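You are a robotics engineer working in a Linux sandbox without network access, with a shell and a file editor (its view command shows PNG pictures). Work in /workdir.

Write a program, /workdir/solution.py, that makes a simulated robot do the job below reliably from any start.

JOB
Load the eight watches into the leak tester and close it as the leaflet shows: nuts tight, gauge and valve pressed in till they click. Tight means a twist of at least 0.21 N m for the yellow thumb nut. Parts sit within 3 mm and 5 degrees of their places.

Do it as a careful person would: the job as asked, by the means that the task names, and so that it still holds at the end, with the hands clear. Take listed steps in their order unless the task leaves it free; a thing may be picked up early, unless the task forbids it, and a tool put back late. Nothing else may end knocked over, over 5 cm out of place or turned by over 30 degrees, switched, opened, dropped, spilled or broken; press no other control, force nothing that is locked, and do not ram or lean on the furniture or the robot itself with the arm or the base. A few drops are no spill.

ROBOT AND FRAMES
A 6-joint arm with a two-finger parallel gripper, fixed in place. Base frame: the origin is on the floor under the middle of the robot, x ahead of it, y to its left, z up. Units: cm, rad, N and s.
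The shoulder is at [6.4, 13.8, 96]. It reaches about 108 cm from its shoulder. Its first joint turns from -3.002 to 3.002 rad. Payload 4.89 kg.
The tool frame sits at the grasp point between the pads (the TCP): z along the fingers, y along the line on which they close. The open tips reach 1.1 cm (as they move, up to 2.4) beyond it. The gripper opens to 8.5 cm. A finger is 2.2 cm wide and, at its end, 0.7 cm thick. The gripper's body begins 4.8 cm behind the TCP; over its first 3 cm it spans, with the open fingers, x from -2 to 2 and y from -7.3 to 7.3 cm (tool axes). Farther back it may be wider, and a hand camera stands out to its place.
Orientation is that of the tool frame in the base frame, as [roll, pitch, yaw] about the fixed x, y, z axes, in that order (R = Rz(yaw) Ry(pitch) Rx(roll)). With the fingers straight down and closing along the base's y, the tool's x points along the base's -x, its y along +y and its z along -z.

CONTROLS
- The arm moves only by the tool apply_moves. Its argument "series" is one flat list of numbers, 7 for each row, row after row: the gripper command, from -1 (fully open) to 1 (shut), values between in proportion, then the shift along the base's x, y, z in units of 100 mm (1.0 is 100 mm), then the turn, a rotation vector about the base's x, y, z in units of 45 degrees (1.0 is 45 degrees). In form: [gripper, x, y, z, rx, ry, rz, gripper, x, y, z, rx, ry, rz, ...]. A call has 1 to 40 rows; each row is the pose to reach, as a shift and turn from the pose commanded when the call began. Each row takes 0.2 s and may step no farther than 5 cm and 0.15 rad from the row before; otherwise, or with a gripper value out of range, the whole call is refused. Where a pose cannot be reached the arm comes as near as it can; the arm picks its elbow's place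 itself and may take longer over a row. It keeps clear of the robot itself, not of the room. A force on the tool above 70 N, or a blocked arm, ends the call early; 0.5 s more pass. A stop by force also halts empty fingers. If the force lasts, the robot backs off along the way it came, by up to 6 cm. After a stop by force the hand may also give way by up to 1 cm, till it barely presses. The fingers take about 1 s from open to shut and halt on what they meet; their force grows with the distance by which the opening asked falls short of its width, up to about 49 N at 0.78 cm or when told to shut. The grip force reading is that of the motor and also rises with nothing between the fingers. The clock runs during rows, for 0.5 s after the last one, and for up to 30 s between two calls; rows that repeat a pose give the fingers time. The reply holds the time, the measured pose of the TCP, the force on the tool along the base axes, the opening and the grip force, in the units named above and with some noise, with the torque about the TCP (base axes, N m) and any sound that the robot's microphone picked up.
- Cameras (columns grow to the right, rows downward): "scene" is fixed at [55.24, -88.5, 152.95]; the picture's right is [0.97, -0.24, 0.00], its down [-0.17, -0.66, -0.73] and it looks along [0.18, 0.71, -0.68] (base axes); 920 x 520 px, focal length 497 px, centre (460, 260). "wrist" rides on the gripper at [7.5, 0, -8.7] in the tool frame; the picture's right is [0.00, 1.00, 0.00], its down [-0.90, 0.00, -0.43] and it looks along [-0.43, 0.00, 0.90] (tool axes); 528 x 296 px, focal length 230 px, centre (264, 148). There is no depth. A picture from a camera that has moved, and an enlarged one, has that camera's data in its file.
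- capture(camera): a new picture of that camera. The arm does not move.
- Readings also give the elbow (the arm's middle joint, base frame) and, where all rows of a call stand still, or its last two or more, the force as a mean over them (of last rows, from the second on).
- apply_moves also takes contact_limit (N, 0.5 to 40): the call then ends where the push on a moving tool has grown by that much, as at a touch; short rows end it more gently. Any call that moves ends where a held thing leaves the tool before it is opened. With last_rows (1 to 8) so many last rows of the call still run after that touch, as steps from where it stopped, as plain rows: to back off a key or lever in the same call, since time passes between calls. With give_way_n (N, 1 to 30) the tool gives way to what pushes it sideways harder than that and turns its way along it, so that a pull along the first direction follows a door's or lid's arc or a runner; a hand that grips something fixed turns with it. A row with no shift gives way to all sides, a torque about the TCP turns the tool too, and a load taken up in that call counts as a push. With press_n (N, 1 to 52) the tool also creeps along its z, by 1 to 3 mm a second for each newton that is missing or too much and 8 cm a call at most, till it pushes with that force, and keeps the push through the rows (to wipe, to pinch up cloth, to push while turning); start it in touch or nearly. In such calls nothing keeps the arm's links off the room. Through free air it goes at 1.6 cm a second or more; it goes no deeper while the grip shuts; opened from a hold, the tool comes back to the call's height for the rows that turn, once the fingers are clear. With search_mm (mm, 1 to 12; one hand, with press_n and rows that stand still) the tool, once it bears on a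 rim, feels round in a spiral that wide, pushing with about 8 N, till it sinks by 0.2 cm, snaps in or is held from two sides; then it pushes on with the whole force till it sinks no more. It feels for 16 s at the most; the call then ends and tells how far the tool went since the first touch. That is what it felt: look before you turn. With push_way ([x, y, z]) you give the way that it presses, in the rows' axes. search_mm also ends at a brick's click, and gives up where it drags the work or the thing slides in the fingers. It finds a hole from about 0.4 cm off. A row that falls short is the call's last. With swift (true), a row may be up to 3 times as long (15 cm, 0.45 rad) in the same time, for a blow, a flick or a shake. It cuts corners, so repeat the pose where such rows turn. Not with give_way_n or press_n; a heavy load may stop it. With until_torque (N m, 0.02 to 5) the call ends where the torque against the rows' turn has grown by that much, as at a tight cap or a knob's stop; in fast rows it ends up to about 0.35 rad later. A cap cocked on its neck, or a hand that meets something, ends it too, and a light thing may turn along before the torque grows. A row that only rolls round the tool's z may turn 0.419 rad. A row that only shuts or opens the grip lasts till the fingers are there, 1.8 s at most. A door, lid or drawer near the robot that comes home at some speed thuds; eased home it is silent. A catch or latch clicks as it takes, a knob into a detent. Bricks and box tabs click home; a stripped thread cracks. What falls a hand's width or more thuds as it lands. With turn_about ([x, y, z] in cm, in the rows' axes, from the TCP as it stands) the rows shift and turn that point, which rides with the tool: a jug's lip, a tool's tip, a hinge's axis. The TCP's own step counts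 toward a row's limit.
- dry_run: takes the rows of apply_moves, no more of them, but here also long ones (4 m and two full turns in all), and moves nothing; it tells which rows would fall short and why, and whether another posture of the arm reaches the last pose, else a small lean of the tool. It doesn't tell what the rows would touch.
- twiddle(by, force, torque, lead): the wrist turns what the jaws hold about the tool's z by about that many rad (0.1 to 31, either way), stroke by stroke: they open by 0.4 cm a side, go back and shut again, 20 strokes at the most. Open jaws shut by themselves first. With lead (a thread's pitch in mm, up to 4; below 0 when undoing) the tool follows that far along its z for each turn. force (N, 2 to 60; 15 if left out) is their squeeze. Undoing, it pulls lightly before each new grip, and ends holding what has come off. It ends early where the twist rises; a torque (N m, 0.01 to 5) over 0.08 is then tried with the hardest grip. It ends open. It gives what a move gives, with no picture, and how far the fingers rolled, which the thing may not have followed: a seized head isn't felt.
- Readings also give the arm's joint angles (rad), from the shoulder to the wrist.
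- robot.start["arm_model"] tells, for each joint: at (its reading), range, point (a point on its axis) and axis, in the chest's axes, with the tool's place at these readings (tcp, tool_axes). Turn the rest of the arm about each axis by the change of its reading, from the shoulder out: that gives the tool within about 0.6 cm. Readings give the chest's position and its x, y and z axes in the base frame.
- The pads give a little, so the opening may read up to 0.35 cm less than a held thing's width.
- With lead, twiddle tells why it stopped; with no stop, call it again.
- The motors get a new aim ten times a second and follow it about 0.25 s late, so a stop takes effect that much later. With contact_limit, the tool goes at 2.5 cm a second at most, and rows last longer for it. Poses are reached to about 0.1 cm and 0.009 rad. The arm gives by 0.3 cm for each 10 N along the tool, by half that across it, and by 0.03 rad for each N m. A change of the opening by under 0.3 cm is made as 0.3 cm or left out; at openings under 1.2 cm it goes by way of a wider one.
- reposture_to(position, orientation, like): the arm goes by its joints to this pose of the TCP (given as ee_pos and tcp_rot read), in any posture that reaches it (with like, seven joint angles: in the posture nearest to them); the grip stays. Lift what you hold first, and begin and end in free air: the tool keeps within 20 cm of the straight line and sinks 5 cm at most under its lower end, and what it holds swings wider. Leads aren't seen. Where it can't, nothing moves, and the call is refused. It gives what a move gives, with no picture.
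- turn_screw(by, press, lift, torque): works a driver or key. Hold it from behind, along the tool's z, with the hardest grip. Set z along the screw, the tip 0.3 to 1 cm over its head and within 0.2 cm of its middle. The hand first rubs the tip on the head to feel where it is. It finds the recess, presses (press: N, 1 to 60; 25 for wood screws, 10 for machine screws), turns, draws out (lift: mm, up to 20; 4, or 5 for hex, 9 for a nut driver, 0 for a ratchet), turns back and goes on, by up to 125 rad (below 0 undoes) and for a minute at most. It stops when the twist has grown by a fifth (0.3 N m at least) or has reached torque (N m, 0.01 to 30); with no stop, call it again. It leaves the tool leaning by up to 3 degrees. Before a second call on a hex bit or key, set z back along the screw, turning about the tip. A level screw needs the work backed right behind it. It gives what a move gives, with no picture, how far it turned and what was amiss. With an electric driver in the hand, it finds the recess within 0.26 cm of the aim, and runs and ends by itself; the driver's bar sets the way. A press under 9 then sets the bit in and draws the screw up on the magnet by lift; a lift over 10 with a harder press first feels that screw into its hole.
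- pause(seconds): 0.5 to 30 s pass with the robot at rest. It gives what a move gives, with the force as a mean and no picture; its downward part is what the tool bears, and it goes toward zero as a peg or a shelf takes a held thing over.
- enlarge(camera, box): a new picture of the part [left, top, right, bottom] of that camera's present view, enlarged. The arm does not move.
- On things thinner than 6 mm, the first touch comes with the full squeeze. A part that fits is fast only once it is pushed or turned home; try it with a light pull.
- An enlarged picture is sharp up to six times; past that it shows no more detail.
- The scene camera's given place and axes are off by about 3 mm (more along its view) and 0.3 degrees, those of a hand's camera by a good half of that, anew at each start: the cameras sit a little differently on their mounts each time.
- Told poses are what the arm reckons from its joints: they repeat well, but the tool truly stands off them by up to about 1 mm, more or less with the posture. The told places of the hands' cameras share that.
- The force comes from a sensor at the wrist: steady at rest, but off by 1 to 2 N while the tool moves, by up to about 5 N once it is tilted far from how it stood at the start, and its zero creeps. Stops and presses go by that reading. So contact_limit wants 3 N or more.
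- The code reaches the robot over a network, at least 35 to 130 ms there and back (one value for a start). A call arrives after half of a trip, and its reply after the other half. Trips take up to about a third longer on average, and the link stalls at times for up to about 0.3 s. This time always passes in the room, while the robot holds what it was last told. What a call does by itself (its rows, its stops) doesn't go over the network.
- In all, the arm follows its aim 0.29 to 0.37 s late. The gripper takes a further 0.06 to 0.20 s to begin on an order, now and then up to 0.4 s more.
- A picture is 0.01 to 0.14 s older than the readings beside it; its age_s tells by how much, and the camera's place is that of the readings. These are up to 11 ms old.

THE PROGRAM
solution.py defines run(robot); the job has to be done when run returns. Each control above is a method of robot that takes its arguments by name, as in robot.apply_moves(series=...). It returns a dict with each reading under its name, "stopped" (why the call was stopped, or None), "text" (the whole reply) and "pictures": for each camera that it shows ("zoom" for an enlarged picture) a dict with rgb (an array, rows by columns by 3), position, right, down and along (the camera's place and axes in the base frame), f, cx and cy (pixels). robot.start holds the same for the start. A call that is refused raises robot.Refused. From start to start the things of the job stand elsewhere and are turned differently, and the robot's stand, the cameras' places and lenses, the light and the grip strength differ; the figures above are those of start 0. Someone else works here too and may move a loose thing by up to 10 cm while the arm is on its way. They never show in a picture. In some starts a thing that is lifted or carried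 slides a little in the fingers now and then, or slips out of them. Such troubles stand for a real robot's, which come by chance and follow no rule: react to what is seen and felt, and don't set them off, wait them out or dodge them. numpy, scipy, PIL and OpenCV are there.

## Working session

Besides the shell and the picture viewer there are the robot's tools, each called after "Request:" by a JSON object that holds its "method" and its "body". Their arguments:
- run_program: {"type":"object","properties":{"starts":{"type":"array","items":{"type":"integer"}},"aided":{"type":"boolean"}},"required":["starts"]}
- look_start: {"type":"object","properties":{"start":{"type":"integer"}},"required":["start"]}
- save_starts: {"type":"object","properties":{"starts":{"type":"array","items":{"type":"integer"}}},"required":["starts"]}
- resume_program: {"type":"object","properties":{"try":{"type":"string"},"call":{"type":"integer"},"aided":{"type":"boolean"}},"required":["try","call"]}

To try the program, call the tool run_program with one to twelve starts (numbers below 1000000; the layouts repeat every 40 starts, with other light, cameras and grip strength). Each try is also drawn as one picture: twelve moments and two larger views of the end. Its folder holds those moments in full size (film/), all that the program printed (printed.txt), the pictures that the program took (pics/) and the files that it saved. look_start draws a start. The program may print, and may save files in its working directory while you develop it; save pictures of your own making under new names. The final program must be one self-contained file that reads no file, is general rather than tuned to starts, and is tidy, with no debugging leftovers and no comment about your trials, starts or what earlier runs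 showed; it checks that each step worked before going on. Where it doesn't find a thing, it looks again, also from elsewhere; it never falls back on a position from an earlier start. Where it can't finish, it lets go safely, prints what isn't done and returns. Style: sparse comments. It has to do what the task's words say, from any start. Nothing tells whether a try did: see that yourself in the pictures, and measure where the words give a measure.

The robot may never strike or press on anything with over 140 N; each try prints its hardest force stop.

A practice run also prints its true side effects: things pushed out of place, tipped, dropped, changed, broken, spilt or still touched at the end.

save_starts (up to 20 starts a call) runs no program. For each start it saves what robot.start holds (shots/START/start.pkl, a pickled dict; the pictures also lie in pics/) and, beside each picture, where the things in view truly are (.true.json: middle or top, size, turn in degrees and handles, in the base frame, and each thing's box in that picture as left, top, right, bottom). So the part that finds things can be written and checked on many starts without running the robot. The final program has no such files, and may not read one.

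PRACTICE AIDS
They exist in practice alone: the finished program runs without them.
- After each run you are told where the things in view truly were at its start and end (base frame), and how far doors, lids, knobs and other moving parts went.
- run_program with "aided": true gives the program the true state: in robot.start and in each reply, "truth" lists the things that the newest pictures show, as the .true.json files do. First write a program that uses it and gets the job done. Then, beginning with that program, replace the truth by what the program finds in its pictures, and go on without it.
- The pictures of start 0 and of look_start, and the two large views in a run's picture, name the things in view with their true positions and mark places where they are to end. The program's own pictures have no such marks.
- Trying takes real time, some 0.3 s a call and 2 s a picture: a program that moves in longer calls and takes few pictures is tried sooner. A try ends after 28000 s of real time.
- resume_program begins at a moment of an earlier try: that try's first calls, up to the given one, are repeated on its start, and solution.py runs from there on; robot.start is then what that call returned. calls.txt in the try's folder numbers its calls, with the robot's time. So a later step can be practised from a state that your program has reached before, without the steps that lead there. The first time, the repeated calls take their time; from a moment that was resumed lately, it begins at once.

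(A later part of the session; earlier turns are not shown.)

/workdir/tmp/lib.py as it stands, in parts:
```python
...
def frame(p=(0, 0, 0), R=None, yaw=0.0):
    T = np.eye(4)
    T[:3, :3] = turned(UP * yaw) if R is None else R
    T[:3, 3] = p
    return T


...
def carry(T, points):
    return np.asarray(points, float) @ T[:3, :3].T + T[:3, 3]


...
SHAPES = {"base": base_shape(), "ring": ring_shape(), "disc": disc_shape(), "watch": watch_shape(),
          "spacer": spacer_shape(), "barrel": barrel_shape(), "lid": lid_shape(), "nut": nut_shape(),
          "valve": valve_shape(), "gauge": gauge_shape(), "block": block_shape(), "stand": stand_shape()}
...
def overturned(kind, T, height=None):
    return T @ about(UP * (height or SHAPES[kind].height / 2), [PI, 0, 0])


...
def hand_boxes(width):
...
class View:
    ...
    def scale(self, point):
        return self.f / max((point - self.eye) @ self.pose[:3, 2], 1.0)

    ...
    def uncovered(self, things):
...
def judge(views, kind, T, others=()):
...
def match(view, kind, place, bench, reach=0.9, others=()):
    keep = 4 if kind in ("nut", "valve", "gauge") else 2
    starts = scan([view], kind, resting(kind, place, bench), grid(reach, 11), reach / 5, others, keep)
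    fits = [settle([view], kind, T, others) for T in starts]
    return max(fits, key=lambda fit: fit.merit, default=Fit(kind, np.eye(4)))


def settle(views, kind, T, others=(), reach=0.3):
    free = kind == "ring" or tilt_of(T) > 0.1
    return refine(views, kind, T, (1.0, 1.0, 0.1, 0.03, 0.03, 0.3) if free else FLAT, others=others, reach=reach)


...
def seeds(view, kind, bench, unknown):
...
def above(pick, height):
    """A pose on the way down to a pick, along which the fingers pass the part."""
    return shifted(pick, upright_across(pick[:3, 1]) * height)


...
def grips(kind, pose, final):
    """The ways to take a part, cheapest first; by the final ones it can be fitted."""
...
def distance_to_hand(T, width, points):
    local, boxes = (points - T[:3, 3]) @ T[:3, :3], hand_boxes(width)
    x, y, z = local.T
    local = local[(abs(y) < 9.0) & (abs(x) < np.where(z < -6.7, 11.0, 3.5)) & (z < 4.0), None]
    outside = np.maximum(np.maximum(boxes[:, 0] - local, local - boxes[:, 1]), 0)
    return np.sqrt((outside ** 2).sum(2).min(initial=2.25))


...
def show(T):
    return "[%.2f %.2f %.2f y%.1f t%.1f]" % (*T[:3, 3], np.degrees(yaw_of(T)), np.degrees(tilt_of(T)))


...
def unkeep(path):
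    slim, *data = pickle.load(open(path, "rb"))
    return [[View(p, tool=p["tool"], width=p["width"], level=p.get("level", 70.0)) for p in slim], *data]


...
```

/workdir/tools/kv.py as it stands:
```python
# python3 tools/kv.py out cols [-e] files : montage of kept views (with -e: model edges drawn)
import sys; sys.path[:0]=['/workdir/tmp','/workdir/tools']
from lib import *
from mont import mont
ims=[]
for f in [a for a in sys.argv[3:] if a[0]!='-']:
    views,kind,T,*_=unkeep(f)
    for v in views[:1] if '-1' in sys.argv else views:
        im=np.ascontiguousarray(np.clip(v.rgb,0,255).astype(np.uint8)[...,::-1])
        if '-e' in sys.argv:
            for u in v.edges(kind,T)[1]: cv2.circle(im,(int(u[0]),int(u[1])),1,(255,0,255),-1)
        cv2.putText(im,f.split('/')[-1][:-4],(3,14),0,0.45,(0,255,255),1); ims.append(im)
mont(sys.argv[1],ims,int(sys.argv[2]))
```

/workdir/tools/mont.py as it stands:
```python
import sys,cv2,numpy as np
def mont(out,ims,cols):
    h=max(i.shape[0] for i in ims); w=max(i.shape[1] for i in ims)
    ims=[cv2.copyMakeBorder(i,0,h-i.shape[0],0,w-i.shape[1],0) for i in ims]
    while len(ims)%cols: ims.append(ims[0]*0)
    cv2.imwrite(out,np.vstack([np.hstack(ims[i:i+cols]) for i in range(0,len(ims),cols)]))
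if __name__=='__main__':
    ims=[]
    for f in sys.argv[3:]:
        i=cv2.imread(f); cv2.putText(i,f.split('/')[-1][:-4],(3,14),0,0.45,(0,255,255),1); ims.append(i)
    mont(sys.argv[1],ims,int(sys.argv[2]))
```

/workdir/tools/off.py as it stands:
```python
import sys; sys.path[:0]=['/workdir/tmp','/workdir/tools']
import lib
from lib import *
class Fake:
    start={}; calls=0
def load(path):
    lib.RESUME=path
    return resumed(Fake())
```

View /workdir/tmp/a.png

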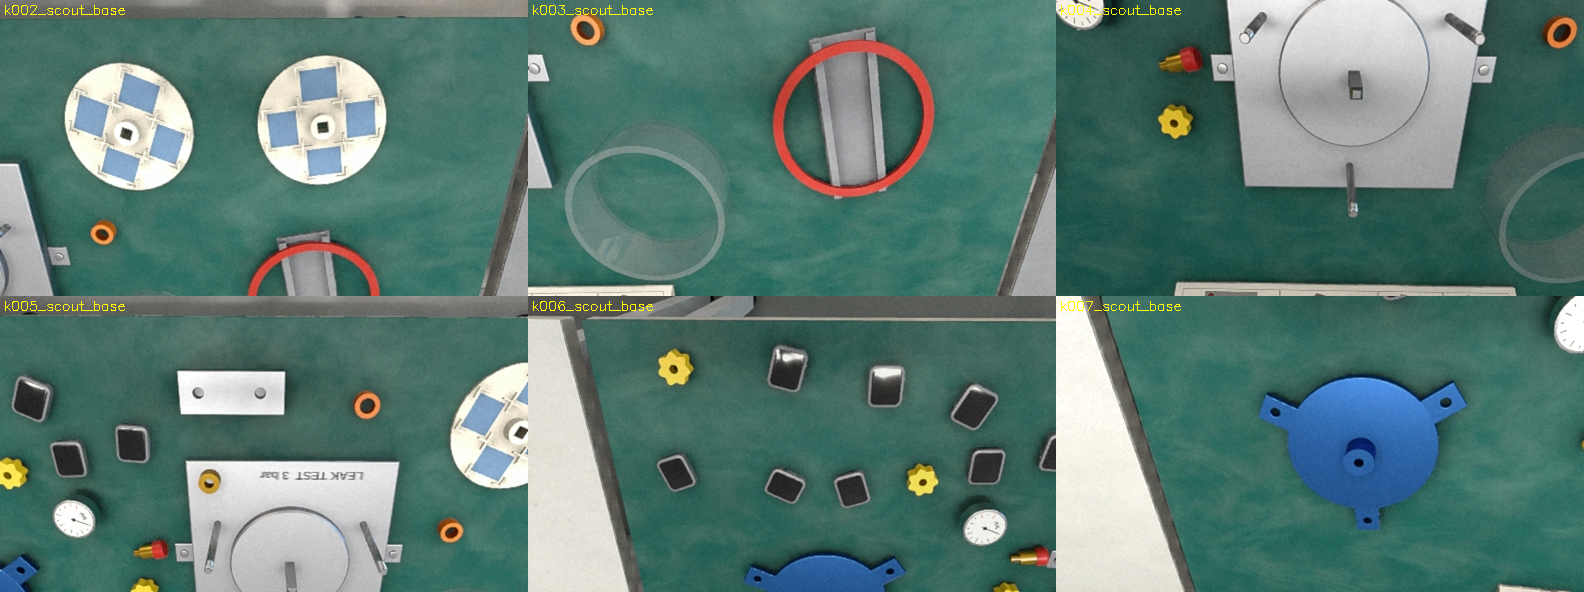

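```bash
cd /workdir && grep -v "^  move" runs/050_start401/log.txt | cut -c1-170 | grep -nE "^plan|forget|=====|^   " | head -60; python3 tools/kv.py tmp/a.png 3 -1 runs/050_start401/k0{18,23,28,33,38,48,53,58,64}_wide*.pkl
```

```text
7:   barrel[98.34 8.31 73.98 y-0.0 t0.0] s0.88 c1.00 n276 r1.18 
8:   block[67.45 -19.54 73.99 y-0.3 t0.0] s1.00 c1.00 n84 r1.29 
9:   disc[70.63 28.33 73.98 y7.2 t0.0] s1.00 c1.00 n200 r1.30 
10:   disc[71.12 8.96 73.99 y68.1 t0.1] s0.98 c1.00 n200 r1.28 
11:   gauge[80.10 -36.33 73.98 y0.0 t0.0] s0.65 c1.00 n124 r0.95 
12:   lid[93.33 -52.19 73.98 y6.5 t0.1] s0.99 c1.00 n209 r1.24 
13:   nut[64.89 -67.24 73.98 y29.0 t0.0] s0.99 c1.00 n105 r1.29 
14:   nut[75.89 -42.93 73.98 y42.1 t0.0] s0.99 c1.00 n78 r1.29 
15:   nut[90.72 -30.71 73.98 y-6.3 t0.0] s0.96 c1.00 n105 r1.26 
16:   ring[91.26 28.35 75.33 y0.0 t0.4] s0.82 c1.00 n198 r1.11 
17:   spacer[82.72 4.53 73.98 y0.0 t0.0] s0.99 c1.00 n89 r1.29 
18:   spacer[68.79 -6.44 73.98 y0.0 t0.0] s0.97 c1.00 n86 r1.27 
19:   valve[85.63 -31.32 74.62 y102.1 t81.8] s0.69 c1.00 n121 r0.99 
20:   watch[68.11 -39.20 73.98 y65.7 t0.1] s0.86 c1.00 n100 r1.16 
21:   watch[65.06 -56.79 73.97 y75.1 t0.0] s0.83 c0.89 n100 r1.13 
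22:   watch[77.49 -49.99 73.98 y108.5 t0.0] s0.78 c1.00 n100 r1.08 
23:   watch[72.87 -29.97 73.98 y85.0 t0.0] s0.72 c1.00 n100 r1.02 
24:   watch[66.54 -47.51 73.98 y90.0 t0.0] s0.75 c0.87 n100 r1.01 
25:   watch[77.23 -57.19 73.98 y155.0 t0.0] s0.70 c1.00 n100 r1.00 
26:   watch[74.52 -36.64 73.97 y92.7 t0.1] s0.67 c1.00 n100 r0.97 
27:   watch[75.93 -68.89 73.98 y110.0 t0.0] s0.62 c1.00 n100 r0.92
29:===== ring call 32 time 57.4 cpu 10
31:plan ring[91.26 28.35 75.33 y0.0 t0.4] s0.82 c1.00 n198 final tool [89.36 35.38 77.84 y-165.0 t179.6] cost 0.40 0.8 goal [86.02 -13.50 75.58 y-30.3 t0.0]
39:===== lower disc call 50 time 93.2 cpu 12
41:plan disc[70.63 28.33 73.98 y7.2 t0.0] s1.00 c1.00 n200 final tool [70.63 28.33 77.23 y-172.8 t180.0] cost 0.42 0.8 goal [86.02 -13.50 76.78 y-0.3 t0.0]
49:===== lower watches call 72 time 132.1 cpu 13
52:plan watch[68.11 -39.20 73.98 y65.7 t0.1] s0.86 c1.00 n100 final tool [68.11 -39.20 76.45 y-114.3 t179.9] cost 0.49 0.8 goal [89.90 -13.54 77.19 y-0.2 t0.1]
62:plan watch[65.06 -56.79 73.97 y75.1 t0.0] s0.83 c0.89 n100 final tool [65.06 -56.79 76.44 y75.1 t180.0] cost 0.51 0.8 goal [85.99 -17.42 77.19 y-90.2 t0.1]
72:plan watch[77.42 -49.94 73.97 y108.2 t0.1] s0.78 c1.00 n100 final tool [77.42 -49.94 76.44 y-71.8 t179.9] cost 0.65 0.8 goal [89.90 -13.54 77.19 y-0.2 t0.1]
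82:plan watch[72.87 -29.97 73.98 y85.0 t0.0] s0.72 c1.00 n100 final tool [72.87 -29.97 76.45 y-95.0 t180.0] cost 0.63 0.8 goal [89.90 -13.54 77.19 y-0.2 t0.1]
91:===== lower spacer call 152 time 294.8 cpu 21
93:plan spacer[82.72 4.53 73.98 y0.0 t0.0] s0.99 c1.00 n89 final tool [82.72 4.53 76.63 y-180.0 t180.0] cost 0.41 0.8 goal [86.02 -13.50 78.38 y-15.3 t0.0]
101:===== upper disc call 170 time 327.9 cpu 23
103:plan disc[71.11 8.96 74.00 y68.1 t0.2] s0.98 c1.00 n200 final tool [71.10 8.97 77.25 y158.1 t179.8] cost 0.43 0.8 goal [86.02 -13.50 79.58 y89.7 t0.0]
111:===== upper watches call 192 time 361.8 cpu 25
114:plan watch[66.47 -47.49 73.96 y91.0 t0.0] s0.75 c0.87 n100 final tool [66.47 -47.49 76.43 y91.0 t180.0] cost 0.44 0.8 goal [82.12 -13.48 79.98 y179.6 t0.0]
124:plan watch[77.14 -57.09 73.96 y154.5 t0.1] s0.70 c1.00 n100 final tool [77.14 -57.09 76.43 y-25.5 t179.9] cost 0.59 0.8 goal [89.92 -13.53 79.99 y-0.4 t0.0]
125:forget gauge[80.03 -36.20 73.98 y0.1 t0.0] s0.65 c1.00 n124
135:plan watch[74.38 -36.56 73.96 y91.6 t0.1] s0.67 c1.00 n100 final tool [74.38 -36.56 76.43 y91.6 t179.9] cost 0.62 0.8 goal [86.04 -9.61 79.99 y89.6 t0.0]
146:plan watch[75.92 -68.80 73.97 y110.0 t0.1] s0.62 c1.00 n100 RELAY tool [75.77 -68.40 76.64 y110.0 t154.2] cost 1.25 0.8 goal [70.00 -56.00 73.98 y110.0 t0.0]
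158:plan watch[70.15 -55.34 73.97 y103.0 t0.0] s0.77 c1.00 n100 final tool [70.15 -55.34 76.44 y103.0 t180.0] cost 0.60 0.8 goal [86.04 -9.61 79.99 y89.6 t0.0]
167:===== upper spacer call 296 time 552.8 cpu 38
169:plan spacer[68.79 -6.44 73.98 y0.0 t0.0] s0.97 c1.00 n86 final tool [68.79 -6.44 76.63 y150.0 t180.0] cost 0.41 0.8 goal [86.02 -13.50 81.18 y14.7 t0.0]
177:===== barrel call 314 time 583.6 cpu 39
179:plan barrel[98.34 8.31 73.98 y-0.0 t0.0] s0.88 c1.00 n276 final tool [94.76 14.50 81.70 y-150.0 t180.0] cost 0.42 0.8 goal [86.02 -13.50 76.08 y-45.3 t0.0]
188:===== lid call 335 time 624.3 cpu 42
190:plan lid[93.33 -52.19 73.98 y6.5 t0.1] s0.99 c1.00 n209 final tool [92.73 -51.93 78.05 y156.5 t145.5] cost 1.62 0.8 goal [86.02 -13.50 82.58 y-0.3 t0.0]
199:===== nuts call 364 time 662.1 cpu 45
201:plan nut[64.93 -67.20 73.99 y28.6 t0.0] s0.99 c1.00 n105 final tool [64.93 -67.20 76.90 y131.5 t180.0] cost 0.83 0.8 goal [95.21 -13.54 84.64 y51.1 t0.0]
212:plan nut[75.93 -42.89 74.00 y41.9 t0.1] s0.99 c1.00 n78 final tool [75.93 -42.89 76.92 y144.7 t179.9] cost 0.41 0.8 goal [81.46 -5.50 84.64 y51.1 t0.0]
223:plan nut[90.84 -30.73 73.99 y-6.1 t0.1] s0.96 c1.00 n105 final tool [90.83 -30.73 76.91 y148.2 t179.9] cost 0.40 0.8 goal [81.37 -21.44 84.64 y-0.3 t0.0]
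246:===== valve call 471 time 1403.2 cpu 53
248:plan valve[85.74 -31.32 74.73 y102.0 t84.2] s0.69 c1.00 n121 RELAY tool [85.41 -29.80 76.74 y-77.8 t174.3] cost 0.66 0.8 goal [84.40 -37.84 74.65 y102.1 t82.8]
253:forget gauge[81.93 -44.73 77.40 y-0.1 t179.3] s0.78 c1.00 n92
258:forget gauge[82.11 -44.53 73.97 y0.0 t0.0] s0.41 c1.00 n96
261:plan valve[84.49 -37.95 74.57 y9.0 t82.0] s0.74 c1.00 n336 final tool [83.72 -34.28 76.78 y-78.2 t145.6] cost 2.03 0.8 goal [76.17 -21.94 75.98 y-135.3 t0.0]
265:plan valve[84.47 -37.92 74.62 y9.3 t82.7] s0.74 c1.00 n336 RELAY tool [83.84 -34.91 76.59 y101.8 t180.0] cost 0.23 0.8 goal [84.39 -37.85 74.63 y9.4 t82.8]
275:plan valve[84.46 -37.80 74.56 y9.7 t82.1] s0.76 c1.00 n329 final tool [83.67 -34.13 76.75 y-77.9 t145.6] cost 2.15 0.8 goal [76.17 -21.94 75.98 y-135.3 t0.0]
279:plan valve[84.43 -37.79 74.60 y9.7 t82.7] s0.76 c1.00 n329 RELAY tool [83.79 -34.78 76.57 y102.0 t180.0] cost 0.23 0.8 goal [84.39 -37.84 74.63 y9.8 t82.8]
289:plan valve[84.47 -37.81 74.59 y10.9 t82.6] s0.73 c1.00 n331 final tool [83.68 -34.14 76.77 y-77.8 t145.6] cost 2.15 0.8 goal [76.17 -21.94 75.98 y-120.3 t0.0]
```

View /workdir/tmp/a.png

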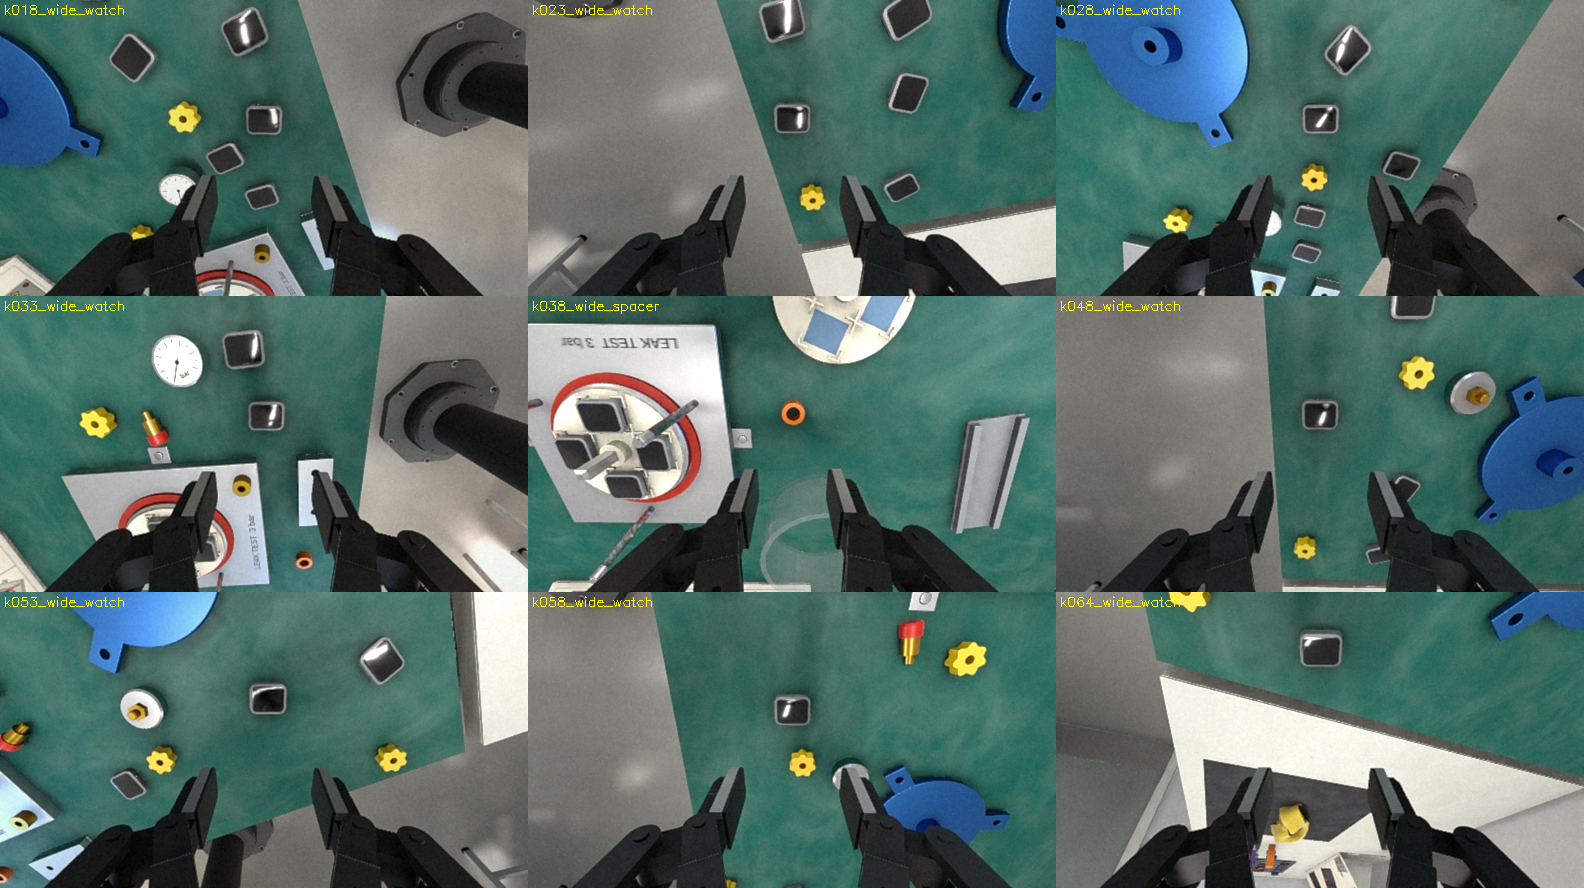

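```bash
cd /workdir && cat > tmp/t20.py <<'E'
import sys; sys.path[:0]=['/workdir/tmp','/workdir/tools']
from off import *
import glob
job=load('runs/050_start401/c471.pkl'); b=job.bench
print(b.loose)
G=overturned('gauge',frame([81.8,-44.7,b.z]))
pts=carry(G,SHAPES['gauge'].cloud)
views,kind,T=unkeep('runs/050_start401/k117_close_valve.pkl')
for g in grips('valve',T,True)[:6]:
    P=T@g.tool
    print(show(P),distance_to_hand(P,3.6,pts), distance_to_hand(above(P,0.45),3.6,pts))
for f in sorted(glob.glob('runs/050_start401/k*_scout_base.pkl'))[6:10]+['runs/050_start401/k116_wide_valve.pkl','runs/050_start401/k048_wide_watch.pkl','runs/050_start401/k053_wide_watch.pkl']:
    v=unkeep(f)[0][0]
    print(f[-20:], [(np.round(p,1).tolist(),round(float(c),2)) for p,c in seeds(v,'gauge',b.z,v.uncovered(b.tester))], match(v,'gauge',np.array([81.8,-44.7,76]),b.z,1.5), settle([v],'gauge',G), judge([v],'gauge',G), 'scale %.1f'%v.scale(G[:3,3]))
E
python3 tmp/t20.py
```

```text
[block[67.45 -19.54 73.99 y-0.3 t0.0] s1.00 c1.00 n84, valve[85.74 -31.32 74.73 y102.0 t84.2] s0.69 c1.00 n121, gauge[81.93 -44.73 77.40 y-0.1 t179.3] s0.78 c1.00 n92]
[83.64 -33.97 76.64 y-78.2 t134.2] 1.5 1.5
[83.67 -34.11 76.73 y-78.2 t139.9] 1.5 1.5
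[83.64 -33.97 76.64 y101.8 t134.2] 1.5 1.5
[83.70 -34.24 76.79 y-78.2 t145.6] 1.5 1.5
[83.67 -34.11 76.73 y101.8 t139.9] 1.5 1.5
[83.70 -34.24 76.79 y101.8 t145.6] 1.5 1.5
/k071_scout_base.pkl [([81.2, -45.1, 76.4], 1.0), ([69.4, -55.3, 76.4], 0.95), ([75.4, -43.3, 76.4], 0.89), ([64.9, -66.8, 76.4], 0.82), ([79.4, -76.6, 76.4], 0.74)] gauge[81.86 -44.77 77.59 y0.0 t179.0] s0.84 c1.00 n45 gauge[81.86 -44.77 77.59 y0.0 t179.0] s0.84 c1.00 n45 gauge[81.80 -44.70 77.63 y0.0 t180.0] s0.43 c1.00 n46 scale 12.1
/k114_scout_base.pkl [([81.4, -44.5, 76.4], 1.0), ([83.6, -35.8, 76.4], 0.63)] gauge[81.82 -44.69 77.49 y0.4 t179.6] s0.72 c1.00 n89 gauge[81.82 -44.69 77.49 y0.4 t179.6] s0.72 c1.00 n89 gauge[81.80 -44.70 77.63 y0.0 t180.0] s0.64 c1.00 n89 scale 14.6
/k123_scout_base.pkl [([81.4, -44.6, 76.4], 1.0), ([83.6, -35.8, 76.4], 0.62)] gauge[81.13 -44.06 73.98 y0.0 t0.0] s0.46 c0.76 n120 gauge[81.81 -44.73 77.47 y0.0 t179.6] s0.74 c1.00 n88 gauge[81.80 -44.70 77.63 y0.0 t180.0] s0.67 c1.00 n89 scale 14.6
/k132_scout_base.pkl [([81.4, -44.8, 76.4], 1.0), ([83.7, -35.8, 76.4], 0.63)] gauge[83.55 -45.99 74.15 y144.0 t48.0] s0.48 c0.75 n123 gauge[81.79 -44.71 77.50 y-0.1 t179.4] s0.71 c1.00 n89 gauge[81.80 -44.70 77.63 y0.0 t180.0] s0.62 c1.00 n88 scale 14.6
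/k116_wide_valve.pkl [([81.6, -44.5, 76.4], 1.0), ([98.6, -22.2, 76.4], 0.95), ([111.6, -32.5, 76.4], 0.84), ([84.1, -35.7, 76.4], 0.66), ([111.4, -29.2, 76.4], 0.62)] gauge[81.96 -44.04 73.97 y-0.0 t0.0] s0.38 c1.00 n119 gauge[81.78 -44.76 77.52 y0.2 t178.9] s0.63 c0.57 n89 gauge[81.80 -44.70 77.63 y0.0 t180.0] s0.66 c0.50 n87 scale 9.2
/k048_wide_watch.pkl [([81.0, -44.7, 76.4], 0.98), ([66.5, -46.9, 76.4], 0.96), ([65.2, -65.9, 76.4], 0.87), ([75.5, -42.7, 76.4], 0.86), ([74.2, -37.2, 76.4], 0.8)] gauge[81.83 -44.79 77.51 y-0.2 t178.9] s0.78 c1.00 n92 gauge[81.83 -44.79 77.51 y-0.2 t178.9] s0.78 c1.00 n92 gauge[81.80 -44.70 77.63 y0.0 t180.0] s0.72 c1.00 n92 scale 10.8
/k053_wide_watch.pkl [([81.9, -45.0, 76.4], 1.0), ([76.2, -68.3, 76.4], 0.96), ([77.4, -57.3, 76.4], 0.95), ([75.2, -38.0, 76.4], 0.93), ([76.2, -43.8, 76.4], 0.87)] gauge[81.90 -44.73 77.51 y0.1 t179.6] s0.68 c1.00 n91 gauge[81.90 -44.73 77.50 y-0.1 t179.8] s0.69 c1.00 n91 gauge[81.80 -44.70 77.63 y0.0 t180.0] s0.30 c1.00 n91 scale 10.4
```

```bash
cd /workdir && grep -B4 -A1 "^BARRED" runs/050_start401/log.txt | cut -c1-170 | head -24; grep -n "contact_limit" runs/050_start401/calls.txt | sed -n 1,3p | cut -c1-200; sed -n 505,530p runs/050_start401/calls.txt | cut -c1-160; ls runs/050_start401/film
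```

```text
  move 4 {'contact_limit': 6.0} [ 83.72 -34.28  80.28] [83.71, -34.28, 80.33] [0.4, 1.0, 2.2] 3.6 None 
close valve[84.47 -37.92 74.62 y9.3 t82.7] s0.90 c1.00 n89 was [84.49 -37.95 74.57 y9.0 t82.0]
  move 1 {} [ 83.69 -34.22  79.78] [83.68, -34.21, 79.8] [0.4, 1.1, 2.3] 3.6 None 
  move 7 {'contact_limit': 5.0} [ 83.69 -34.22  76.78] [83.7, -34.3, 77.19] [0.0, -0.1, 1.7] 3.6 stopped in row 7: the force on the tool changed by as much as was aske 
BARRED stopped in row 7: the force on the tool changed by as much as was asked; the commanded pose now lies on the row's line, as far along as the tool got 0.412281967023
  move 3 {} [ 83.69 -34.22  77.19] [83.7, -34.28, 77.24] [0.3, 0.2, 2.0] 3.6 None 
--
  move 4 {'contact_limit': 6.0} [ 83.67 -34.13  80.25] [83.7, -34.17, 80.18] [0.2, 0.9, 2.4] 3.6 None 
close valve[84.43 -37.79 74.60 y9.7 t82.7] s0.90 c1.00 n89 was [84.46 -37.80 74.56 y9.7 t82.1]
  move 1 {} [ 83.64 -34.09  79.76] [83.69, -34.08, 79.73] [0.3, 1.5, 1.4] 3.6 None 
  move 7 {'contact_limit': 5.0} [ 83.64 -34.09  76.76] [83.7, -34.11, 77.21] [0.3, 0.9, 2.1] 3.6 stopped in row 7: the force on the tool changed by as much as was aske 
BARRED stopped in row 7: the force on the tool changed by as much as was asked; the commanded pose now lies on the row's line, as far along as the tool got 0.446508041010
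  move 3 {} [ 83.64 -34.09  77.21] [83.71, -34.14, 77.34] [0.1, 1.1, 1.8] 3.6 None 
--
  move 4 {'contact_limit': 6.0} [ 83.68 -34.14  80.27] [83.73, -34.16, 80.32] [0.0, 0.9, 2.2] 3.6 None 
close valve[84.45 -37.79 74.64 y11.0 t83.0] s0.91 c1.00 n89 was [84.47 -37.81 74.59 y10.9 t82.6]
  move 1 {} [ 83.65 -34.11  79.79] [83.69, -34.05, 79.79] [-0.1, 0.9, 2.1] 3.6 None 
  move 7 {'contact_limit': 5.0} [ 83.65 -34.11  76.79] [83.74, -34.19, 77.12] [0.4, 1.2, 1.8] 3.6 stopped in row 7: the force on the tool changed by as much as was aske 
BARRED stopped in row 7: the force on the tool changed by as much as was asked; the commanded pose now lies on the row's line, as far along as the tool got 0.332875356836
  move 3 {} [ 83.65 -34.11  77.12] [83.74, -34.19, 77.16] [0.3, 1.1, 1.8] 3.6 None 
--
  move 4 {'contact_limit': 6.0} [ 83.6  -34.21  80.29] [83.58, -34.22, 80.31] [0.0, 0.8, 2.0] 3.6 None 
close valve[84.43 -37.84 74.64 y9.8 t83.3] s0.84 c1.00 n90 was [84.44 -37.87 74.61 y9.4 t82.5]
  move 1 {} [ 83.59 -34.15  79.76] [83.58, -34.2, 79.79] [0.1, 1.0, 2.0] 3.6 None 
505 1477.8 s apply_moves
506 1479.3 s apply_moves
507 1479.4 s capture
508 1485.3 s apply_moves
509 1485.3 s enlarge
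510 1486.3 s apply_moves
511 1488.4 s apply_moves
512 1489.8 s apply_moves
513 1490.9 s apply_moves
514 1496.2 s apply_moves
515 1501.1 s apply_moves
516 1502.4 s apply_moves
517 1502.5 s capture
518 1508.2 s apply_moves
519 1508.3 s enlarge
520 1509.2 s apply_moves
521 1511.4 s apply_moves
522 1513.3 s apply_moves
523 1513.4 s enlarge
524 1516.7 s apply_moves
525 1516.7 s capture
526 1517.7 s enlarge
527 1520.2 s apply_moves
528 1521.5 s apply_moves
529 1523.7 s apply_moves
530 1525.4 s apply_moves
00_0s.png
01_52s.png
02_119s.png
03_204s.png
04_316s.png
05_496s.png
06_819s.png
07_1060s.png
08_1331s.png
09_1639s.png
10_2016s.png
11_2404s.png
```

```bash
cd /workdir && cat > tmp/t21.py <<'E'
import sys; sys.path[:0]=['/workdir/tmp','/workdir/tools']
from off import *
job=load('runs/050_start401/c471.pkl'); b=job.bench
views,kind,T=unkeep('runs/050_start401/k117_close_valve.pkl')
P=T@grips('valve',T,True)[3].tool
print(show(P))
for k,S in b.tester:
    pts=carry(S,SHAPES[k].cloud)
    local=(pts-P[:3,3])@P[:3,:3]; boxes=hand_boxes(3.6)
    out=np.linalg.norm(np.maximum(np.maximum(boxes[:,0]-local[:,None],local[:,None]-boxes[:,1]),0),axis=2)
    i,j=np.unravel_index(out.argmin(),out.shape)
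    if out.min()<4: print(k,round(out.min(),2),'box',j,np.round(local[i],2),np.round(pts[i],1))
E
python3 tmp/t21.py
cat > solution.py <<'E'
import numpy as np, cv2
def run(robot):
    print(robot.start["ee_pos"], robot.start["tcp_rot"], robot.start["force"], robot.start["moment"])
    g=1-(3.6-0.05)/4.23
    r=robot.apply_moves(series=[g,0,0,-0.1,0,0,0, g,0,0,-0.2,0,0,0]+[g,0,0,-0.23,0,0,0]*4)
    print(r["ee_pos"], r["force"], r["moment"])
    for k in range(4):
        r=robot.apply_moves(series=[g,0,0,-0.015,0,0,0]*4)
        print(r["ee_pos"], r["force"], r["moment"])
    p=robot.capture(camera="scene")["pictures"]["scene"]
    q=np.array([83,-28,83])-np.array(p["position"]); u=q@p["right"]/(q@p["along"])*p["f"]+p["cx"]; v=q@p["down"]/(q@p["along"])*p["f"]+p["cy"]
    z=robot.enlarge(camera="scene",box=[float(u-106),float(v-60),float(u+106),float(v+60)])["pictures"]["zoom"]
    cv2.imwrite("z.png",z["rgb"][...,::-1])
E
```

```text
[83.70 -34.24 76.79 y-78.2 t145.6]
base 1.89 box 9 [ -5.69  -0.27 -14.06] [ 81.4 -21.8  85.2]
barrel 3.3 box 9 [ -7.04  -4.43 -12.44] [ 85.4 -20.8  83.1]
lid 1.89 box 9 [ -5.69  -0.3  -12.44] [ 81.6 -22.7  83.8]
nut 0.66 box 9 [ -4.46  -0.5  -13.88] [ 81.8 -22.9  85.7]
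```

Request:
{"method": "resume_program", "body": {"try": "050_start401", "call": 510}}

```text
start 401: the program ran to its end; ended at 1495 s after 7 calls; force stops 0; side effects: lk lid is still touched; picture: runs/051_start401/film.png
truly, at the start (base frame, cm): red sealing ring middle [91.2, 28.4, 75.5], turned 10.0 degrees; clear pressure barrel middle [98.4, 8.4, 77.5], turned -96.0 degrees; blue pressure lid middle [94.8, -52.0, 75.7], turned -83.0 degrees; carousel disc middle [70.6, 28.4, 74.8], turned 8.0 degrees; orange spacer middle [82.6, 4.5, 74.6], turned -83.0 degrees; sealed grey watch middle [72.7, -29.8, 74.5], turned -94.0 degrees; sealed grey watch middle [68.3, -39.1, 74.5], turned -115.0 degrees; sealed grey watch middle [65.0, -56.8, 74.5], turned 76.0 degrees; sealed grey watch middle [66.5, -47.5, 74.5], turned 91.0 degrees; carousel disc middle [71.2, 9.0, 74.8], turned 158.0 degrees; orange spacer middle [68.8, -6.4, 74.6], turned 84.0 degrees; sealed grey watch middle [77.2, -57.1, 74.5], turned 155.0 degrees; sealed grey watch middle [74.4, -36.6, 74.5], turned -88.0 degrees; sealed grey watch middle [75.9, -68.8, 74.5], turned -70.0 degrees; sealed grey watch middle [77.4, -49.9, 74.5], turned -71.0 degrees; yellow thumb nut middle [75.8, -42.9, 74.9], turned -61.0 degrees
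truly, at the end (base frame, cm): red sealing ring middle [86.1, -13.5, 75.8], turned -21.0 degrees; clear pressure barrel middle [86.0, -13.5, 79.6], turned -142.0 degrees; blue pressure lid middle [87.6, -13.5, 84.3], turned -90.0 degrees; carousel disc middle [86.1, -13.6, 77.6], turned 0.0 degrees; sealed grey watch middle [86.1, -9.6, 77.7], turned 90.0 degrees; sealed grey watch middle [82.1, -13.6, 80.5], turned -179.0 degrees; carousel disc middle [86.0, -13.6, 80.4], turned -179.0 degrees; sealed grey watch middle [85.9, -9.7, 80.5], turned 91.0 degrees; yellow thumb nut middle [81.4, -5.5, 84.8], turned -61.0 degrees; yellow thumb nut middle [95.2, -13.5, 84.8], turned -53.0 degrees; yellow thumb nut middle [81.4, -21.5, 84.8], turned -54.0 degrees; pressure gauge middle [81.8, -44.7, 75.8], turned -179.0 degrees; red relief valve middle [84.1, -36.1, 74.9], turned -34.0 degrees; fitting holder middle [67.5, -19.5, 74.9], turned -90.0 degrees; leaflet middle [121.5, -13.5, 87.3], turned -90.0 degrees
[83.68, -34.23, 79.78] [-3.138, -0.612, -1.363] [0.4, 1.1, 2.3] [0.04, 0.14, -0.03]
[83.68, -34.22, 77.48] [-0.1, 1.3, 2.2] [0.02, 0.09, 0.0]
[83.66, -34.23, 77.34] [0.3, 0.9, 2.8] [0.1, 0.15, -0.02]
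[83.65, -34.22, 77.24] [0.3, 0.5, 4.0] [0.26, 0.15, -0.03]
[83.67, -34.24, 77.12] [0.3, 0.0, 4.9] [0.41, 0.16, -0.01]
[83.65, -34.27, 77.05] [0.6, -0.2, 5.5] [0.48, 0.2, -0.03]
```

View /workdir/runs/051_start401/z.png

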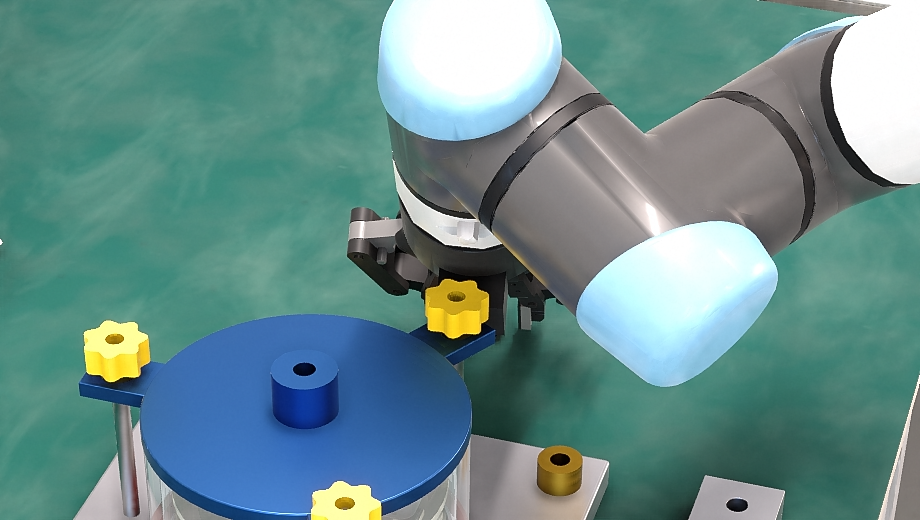

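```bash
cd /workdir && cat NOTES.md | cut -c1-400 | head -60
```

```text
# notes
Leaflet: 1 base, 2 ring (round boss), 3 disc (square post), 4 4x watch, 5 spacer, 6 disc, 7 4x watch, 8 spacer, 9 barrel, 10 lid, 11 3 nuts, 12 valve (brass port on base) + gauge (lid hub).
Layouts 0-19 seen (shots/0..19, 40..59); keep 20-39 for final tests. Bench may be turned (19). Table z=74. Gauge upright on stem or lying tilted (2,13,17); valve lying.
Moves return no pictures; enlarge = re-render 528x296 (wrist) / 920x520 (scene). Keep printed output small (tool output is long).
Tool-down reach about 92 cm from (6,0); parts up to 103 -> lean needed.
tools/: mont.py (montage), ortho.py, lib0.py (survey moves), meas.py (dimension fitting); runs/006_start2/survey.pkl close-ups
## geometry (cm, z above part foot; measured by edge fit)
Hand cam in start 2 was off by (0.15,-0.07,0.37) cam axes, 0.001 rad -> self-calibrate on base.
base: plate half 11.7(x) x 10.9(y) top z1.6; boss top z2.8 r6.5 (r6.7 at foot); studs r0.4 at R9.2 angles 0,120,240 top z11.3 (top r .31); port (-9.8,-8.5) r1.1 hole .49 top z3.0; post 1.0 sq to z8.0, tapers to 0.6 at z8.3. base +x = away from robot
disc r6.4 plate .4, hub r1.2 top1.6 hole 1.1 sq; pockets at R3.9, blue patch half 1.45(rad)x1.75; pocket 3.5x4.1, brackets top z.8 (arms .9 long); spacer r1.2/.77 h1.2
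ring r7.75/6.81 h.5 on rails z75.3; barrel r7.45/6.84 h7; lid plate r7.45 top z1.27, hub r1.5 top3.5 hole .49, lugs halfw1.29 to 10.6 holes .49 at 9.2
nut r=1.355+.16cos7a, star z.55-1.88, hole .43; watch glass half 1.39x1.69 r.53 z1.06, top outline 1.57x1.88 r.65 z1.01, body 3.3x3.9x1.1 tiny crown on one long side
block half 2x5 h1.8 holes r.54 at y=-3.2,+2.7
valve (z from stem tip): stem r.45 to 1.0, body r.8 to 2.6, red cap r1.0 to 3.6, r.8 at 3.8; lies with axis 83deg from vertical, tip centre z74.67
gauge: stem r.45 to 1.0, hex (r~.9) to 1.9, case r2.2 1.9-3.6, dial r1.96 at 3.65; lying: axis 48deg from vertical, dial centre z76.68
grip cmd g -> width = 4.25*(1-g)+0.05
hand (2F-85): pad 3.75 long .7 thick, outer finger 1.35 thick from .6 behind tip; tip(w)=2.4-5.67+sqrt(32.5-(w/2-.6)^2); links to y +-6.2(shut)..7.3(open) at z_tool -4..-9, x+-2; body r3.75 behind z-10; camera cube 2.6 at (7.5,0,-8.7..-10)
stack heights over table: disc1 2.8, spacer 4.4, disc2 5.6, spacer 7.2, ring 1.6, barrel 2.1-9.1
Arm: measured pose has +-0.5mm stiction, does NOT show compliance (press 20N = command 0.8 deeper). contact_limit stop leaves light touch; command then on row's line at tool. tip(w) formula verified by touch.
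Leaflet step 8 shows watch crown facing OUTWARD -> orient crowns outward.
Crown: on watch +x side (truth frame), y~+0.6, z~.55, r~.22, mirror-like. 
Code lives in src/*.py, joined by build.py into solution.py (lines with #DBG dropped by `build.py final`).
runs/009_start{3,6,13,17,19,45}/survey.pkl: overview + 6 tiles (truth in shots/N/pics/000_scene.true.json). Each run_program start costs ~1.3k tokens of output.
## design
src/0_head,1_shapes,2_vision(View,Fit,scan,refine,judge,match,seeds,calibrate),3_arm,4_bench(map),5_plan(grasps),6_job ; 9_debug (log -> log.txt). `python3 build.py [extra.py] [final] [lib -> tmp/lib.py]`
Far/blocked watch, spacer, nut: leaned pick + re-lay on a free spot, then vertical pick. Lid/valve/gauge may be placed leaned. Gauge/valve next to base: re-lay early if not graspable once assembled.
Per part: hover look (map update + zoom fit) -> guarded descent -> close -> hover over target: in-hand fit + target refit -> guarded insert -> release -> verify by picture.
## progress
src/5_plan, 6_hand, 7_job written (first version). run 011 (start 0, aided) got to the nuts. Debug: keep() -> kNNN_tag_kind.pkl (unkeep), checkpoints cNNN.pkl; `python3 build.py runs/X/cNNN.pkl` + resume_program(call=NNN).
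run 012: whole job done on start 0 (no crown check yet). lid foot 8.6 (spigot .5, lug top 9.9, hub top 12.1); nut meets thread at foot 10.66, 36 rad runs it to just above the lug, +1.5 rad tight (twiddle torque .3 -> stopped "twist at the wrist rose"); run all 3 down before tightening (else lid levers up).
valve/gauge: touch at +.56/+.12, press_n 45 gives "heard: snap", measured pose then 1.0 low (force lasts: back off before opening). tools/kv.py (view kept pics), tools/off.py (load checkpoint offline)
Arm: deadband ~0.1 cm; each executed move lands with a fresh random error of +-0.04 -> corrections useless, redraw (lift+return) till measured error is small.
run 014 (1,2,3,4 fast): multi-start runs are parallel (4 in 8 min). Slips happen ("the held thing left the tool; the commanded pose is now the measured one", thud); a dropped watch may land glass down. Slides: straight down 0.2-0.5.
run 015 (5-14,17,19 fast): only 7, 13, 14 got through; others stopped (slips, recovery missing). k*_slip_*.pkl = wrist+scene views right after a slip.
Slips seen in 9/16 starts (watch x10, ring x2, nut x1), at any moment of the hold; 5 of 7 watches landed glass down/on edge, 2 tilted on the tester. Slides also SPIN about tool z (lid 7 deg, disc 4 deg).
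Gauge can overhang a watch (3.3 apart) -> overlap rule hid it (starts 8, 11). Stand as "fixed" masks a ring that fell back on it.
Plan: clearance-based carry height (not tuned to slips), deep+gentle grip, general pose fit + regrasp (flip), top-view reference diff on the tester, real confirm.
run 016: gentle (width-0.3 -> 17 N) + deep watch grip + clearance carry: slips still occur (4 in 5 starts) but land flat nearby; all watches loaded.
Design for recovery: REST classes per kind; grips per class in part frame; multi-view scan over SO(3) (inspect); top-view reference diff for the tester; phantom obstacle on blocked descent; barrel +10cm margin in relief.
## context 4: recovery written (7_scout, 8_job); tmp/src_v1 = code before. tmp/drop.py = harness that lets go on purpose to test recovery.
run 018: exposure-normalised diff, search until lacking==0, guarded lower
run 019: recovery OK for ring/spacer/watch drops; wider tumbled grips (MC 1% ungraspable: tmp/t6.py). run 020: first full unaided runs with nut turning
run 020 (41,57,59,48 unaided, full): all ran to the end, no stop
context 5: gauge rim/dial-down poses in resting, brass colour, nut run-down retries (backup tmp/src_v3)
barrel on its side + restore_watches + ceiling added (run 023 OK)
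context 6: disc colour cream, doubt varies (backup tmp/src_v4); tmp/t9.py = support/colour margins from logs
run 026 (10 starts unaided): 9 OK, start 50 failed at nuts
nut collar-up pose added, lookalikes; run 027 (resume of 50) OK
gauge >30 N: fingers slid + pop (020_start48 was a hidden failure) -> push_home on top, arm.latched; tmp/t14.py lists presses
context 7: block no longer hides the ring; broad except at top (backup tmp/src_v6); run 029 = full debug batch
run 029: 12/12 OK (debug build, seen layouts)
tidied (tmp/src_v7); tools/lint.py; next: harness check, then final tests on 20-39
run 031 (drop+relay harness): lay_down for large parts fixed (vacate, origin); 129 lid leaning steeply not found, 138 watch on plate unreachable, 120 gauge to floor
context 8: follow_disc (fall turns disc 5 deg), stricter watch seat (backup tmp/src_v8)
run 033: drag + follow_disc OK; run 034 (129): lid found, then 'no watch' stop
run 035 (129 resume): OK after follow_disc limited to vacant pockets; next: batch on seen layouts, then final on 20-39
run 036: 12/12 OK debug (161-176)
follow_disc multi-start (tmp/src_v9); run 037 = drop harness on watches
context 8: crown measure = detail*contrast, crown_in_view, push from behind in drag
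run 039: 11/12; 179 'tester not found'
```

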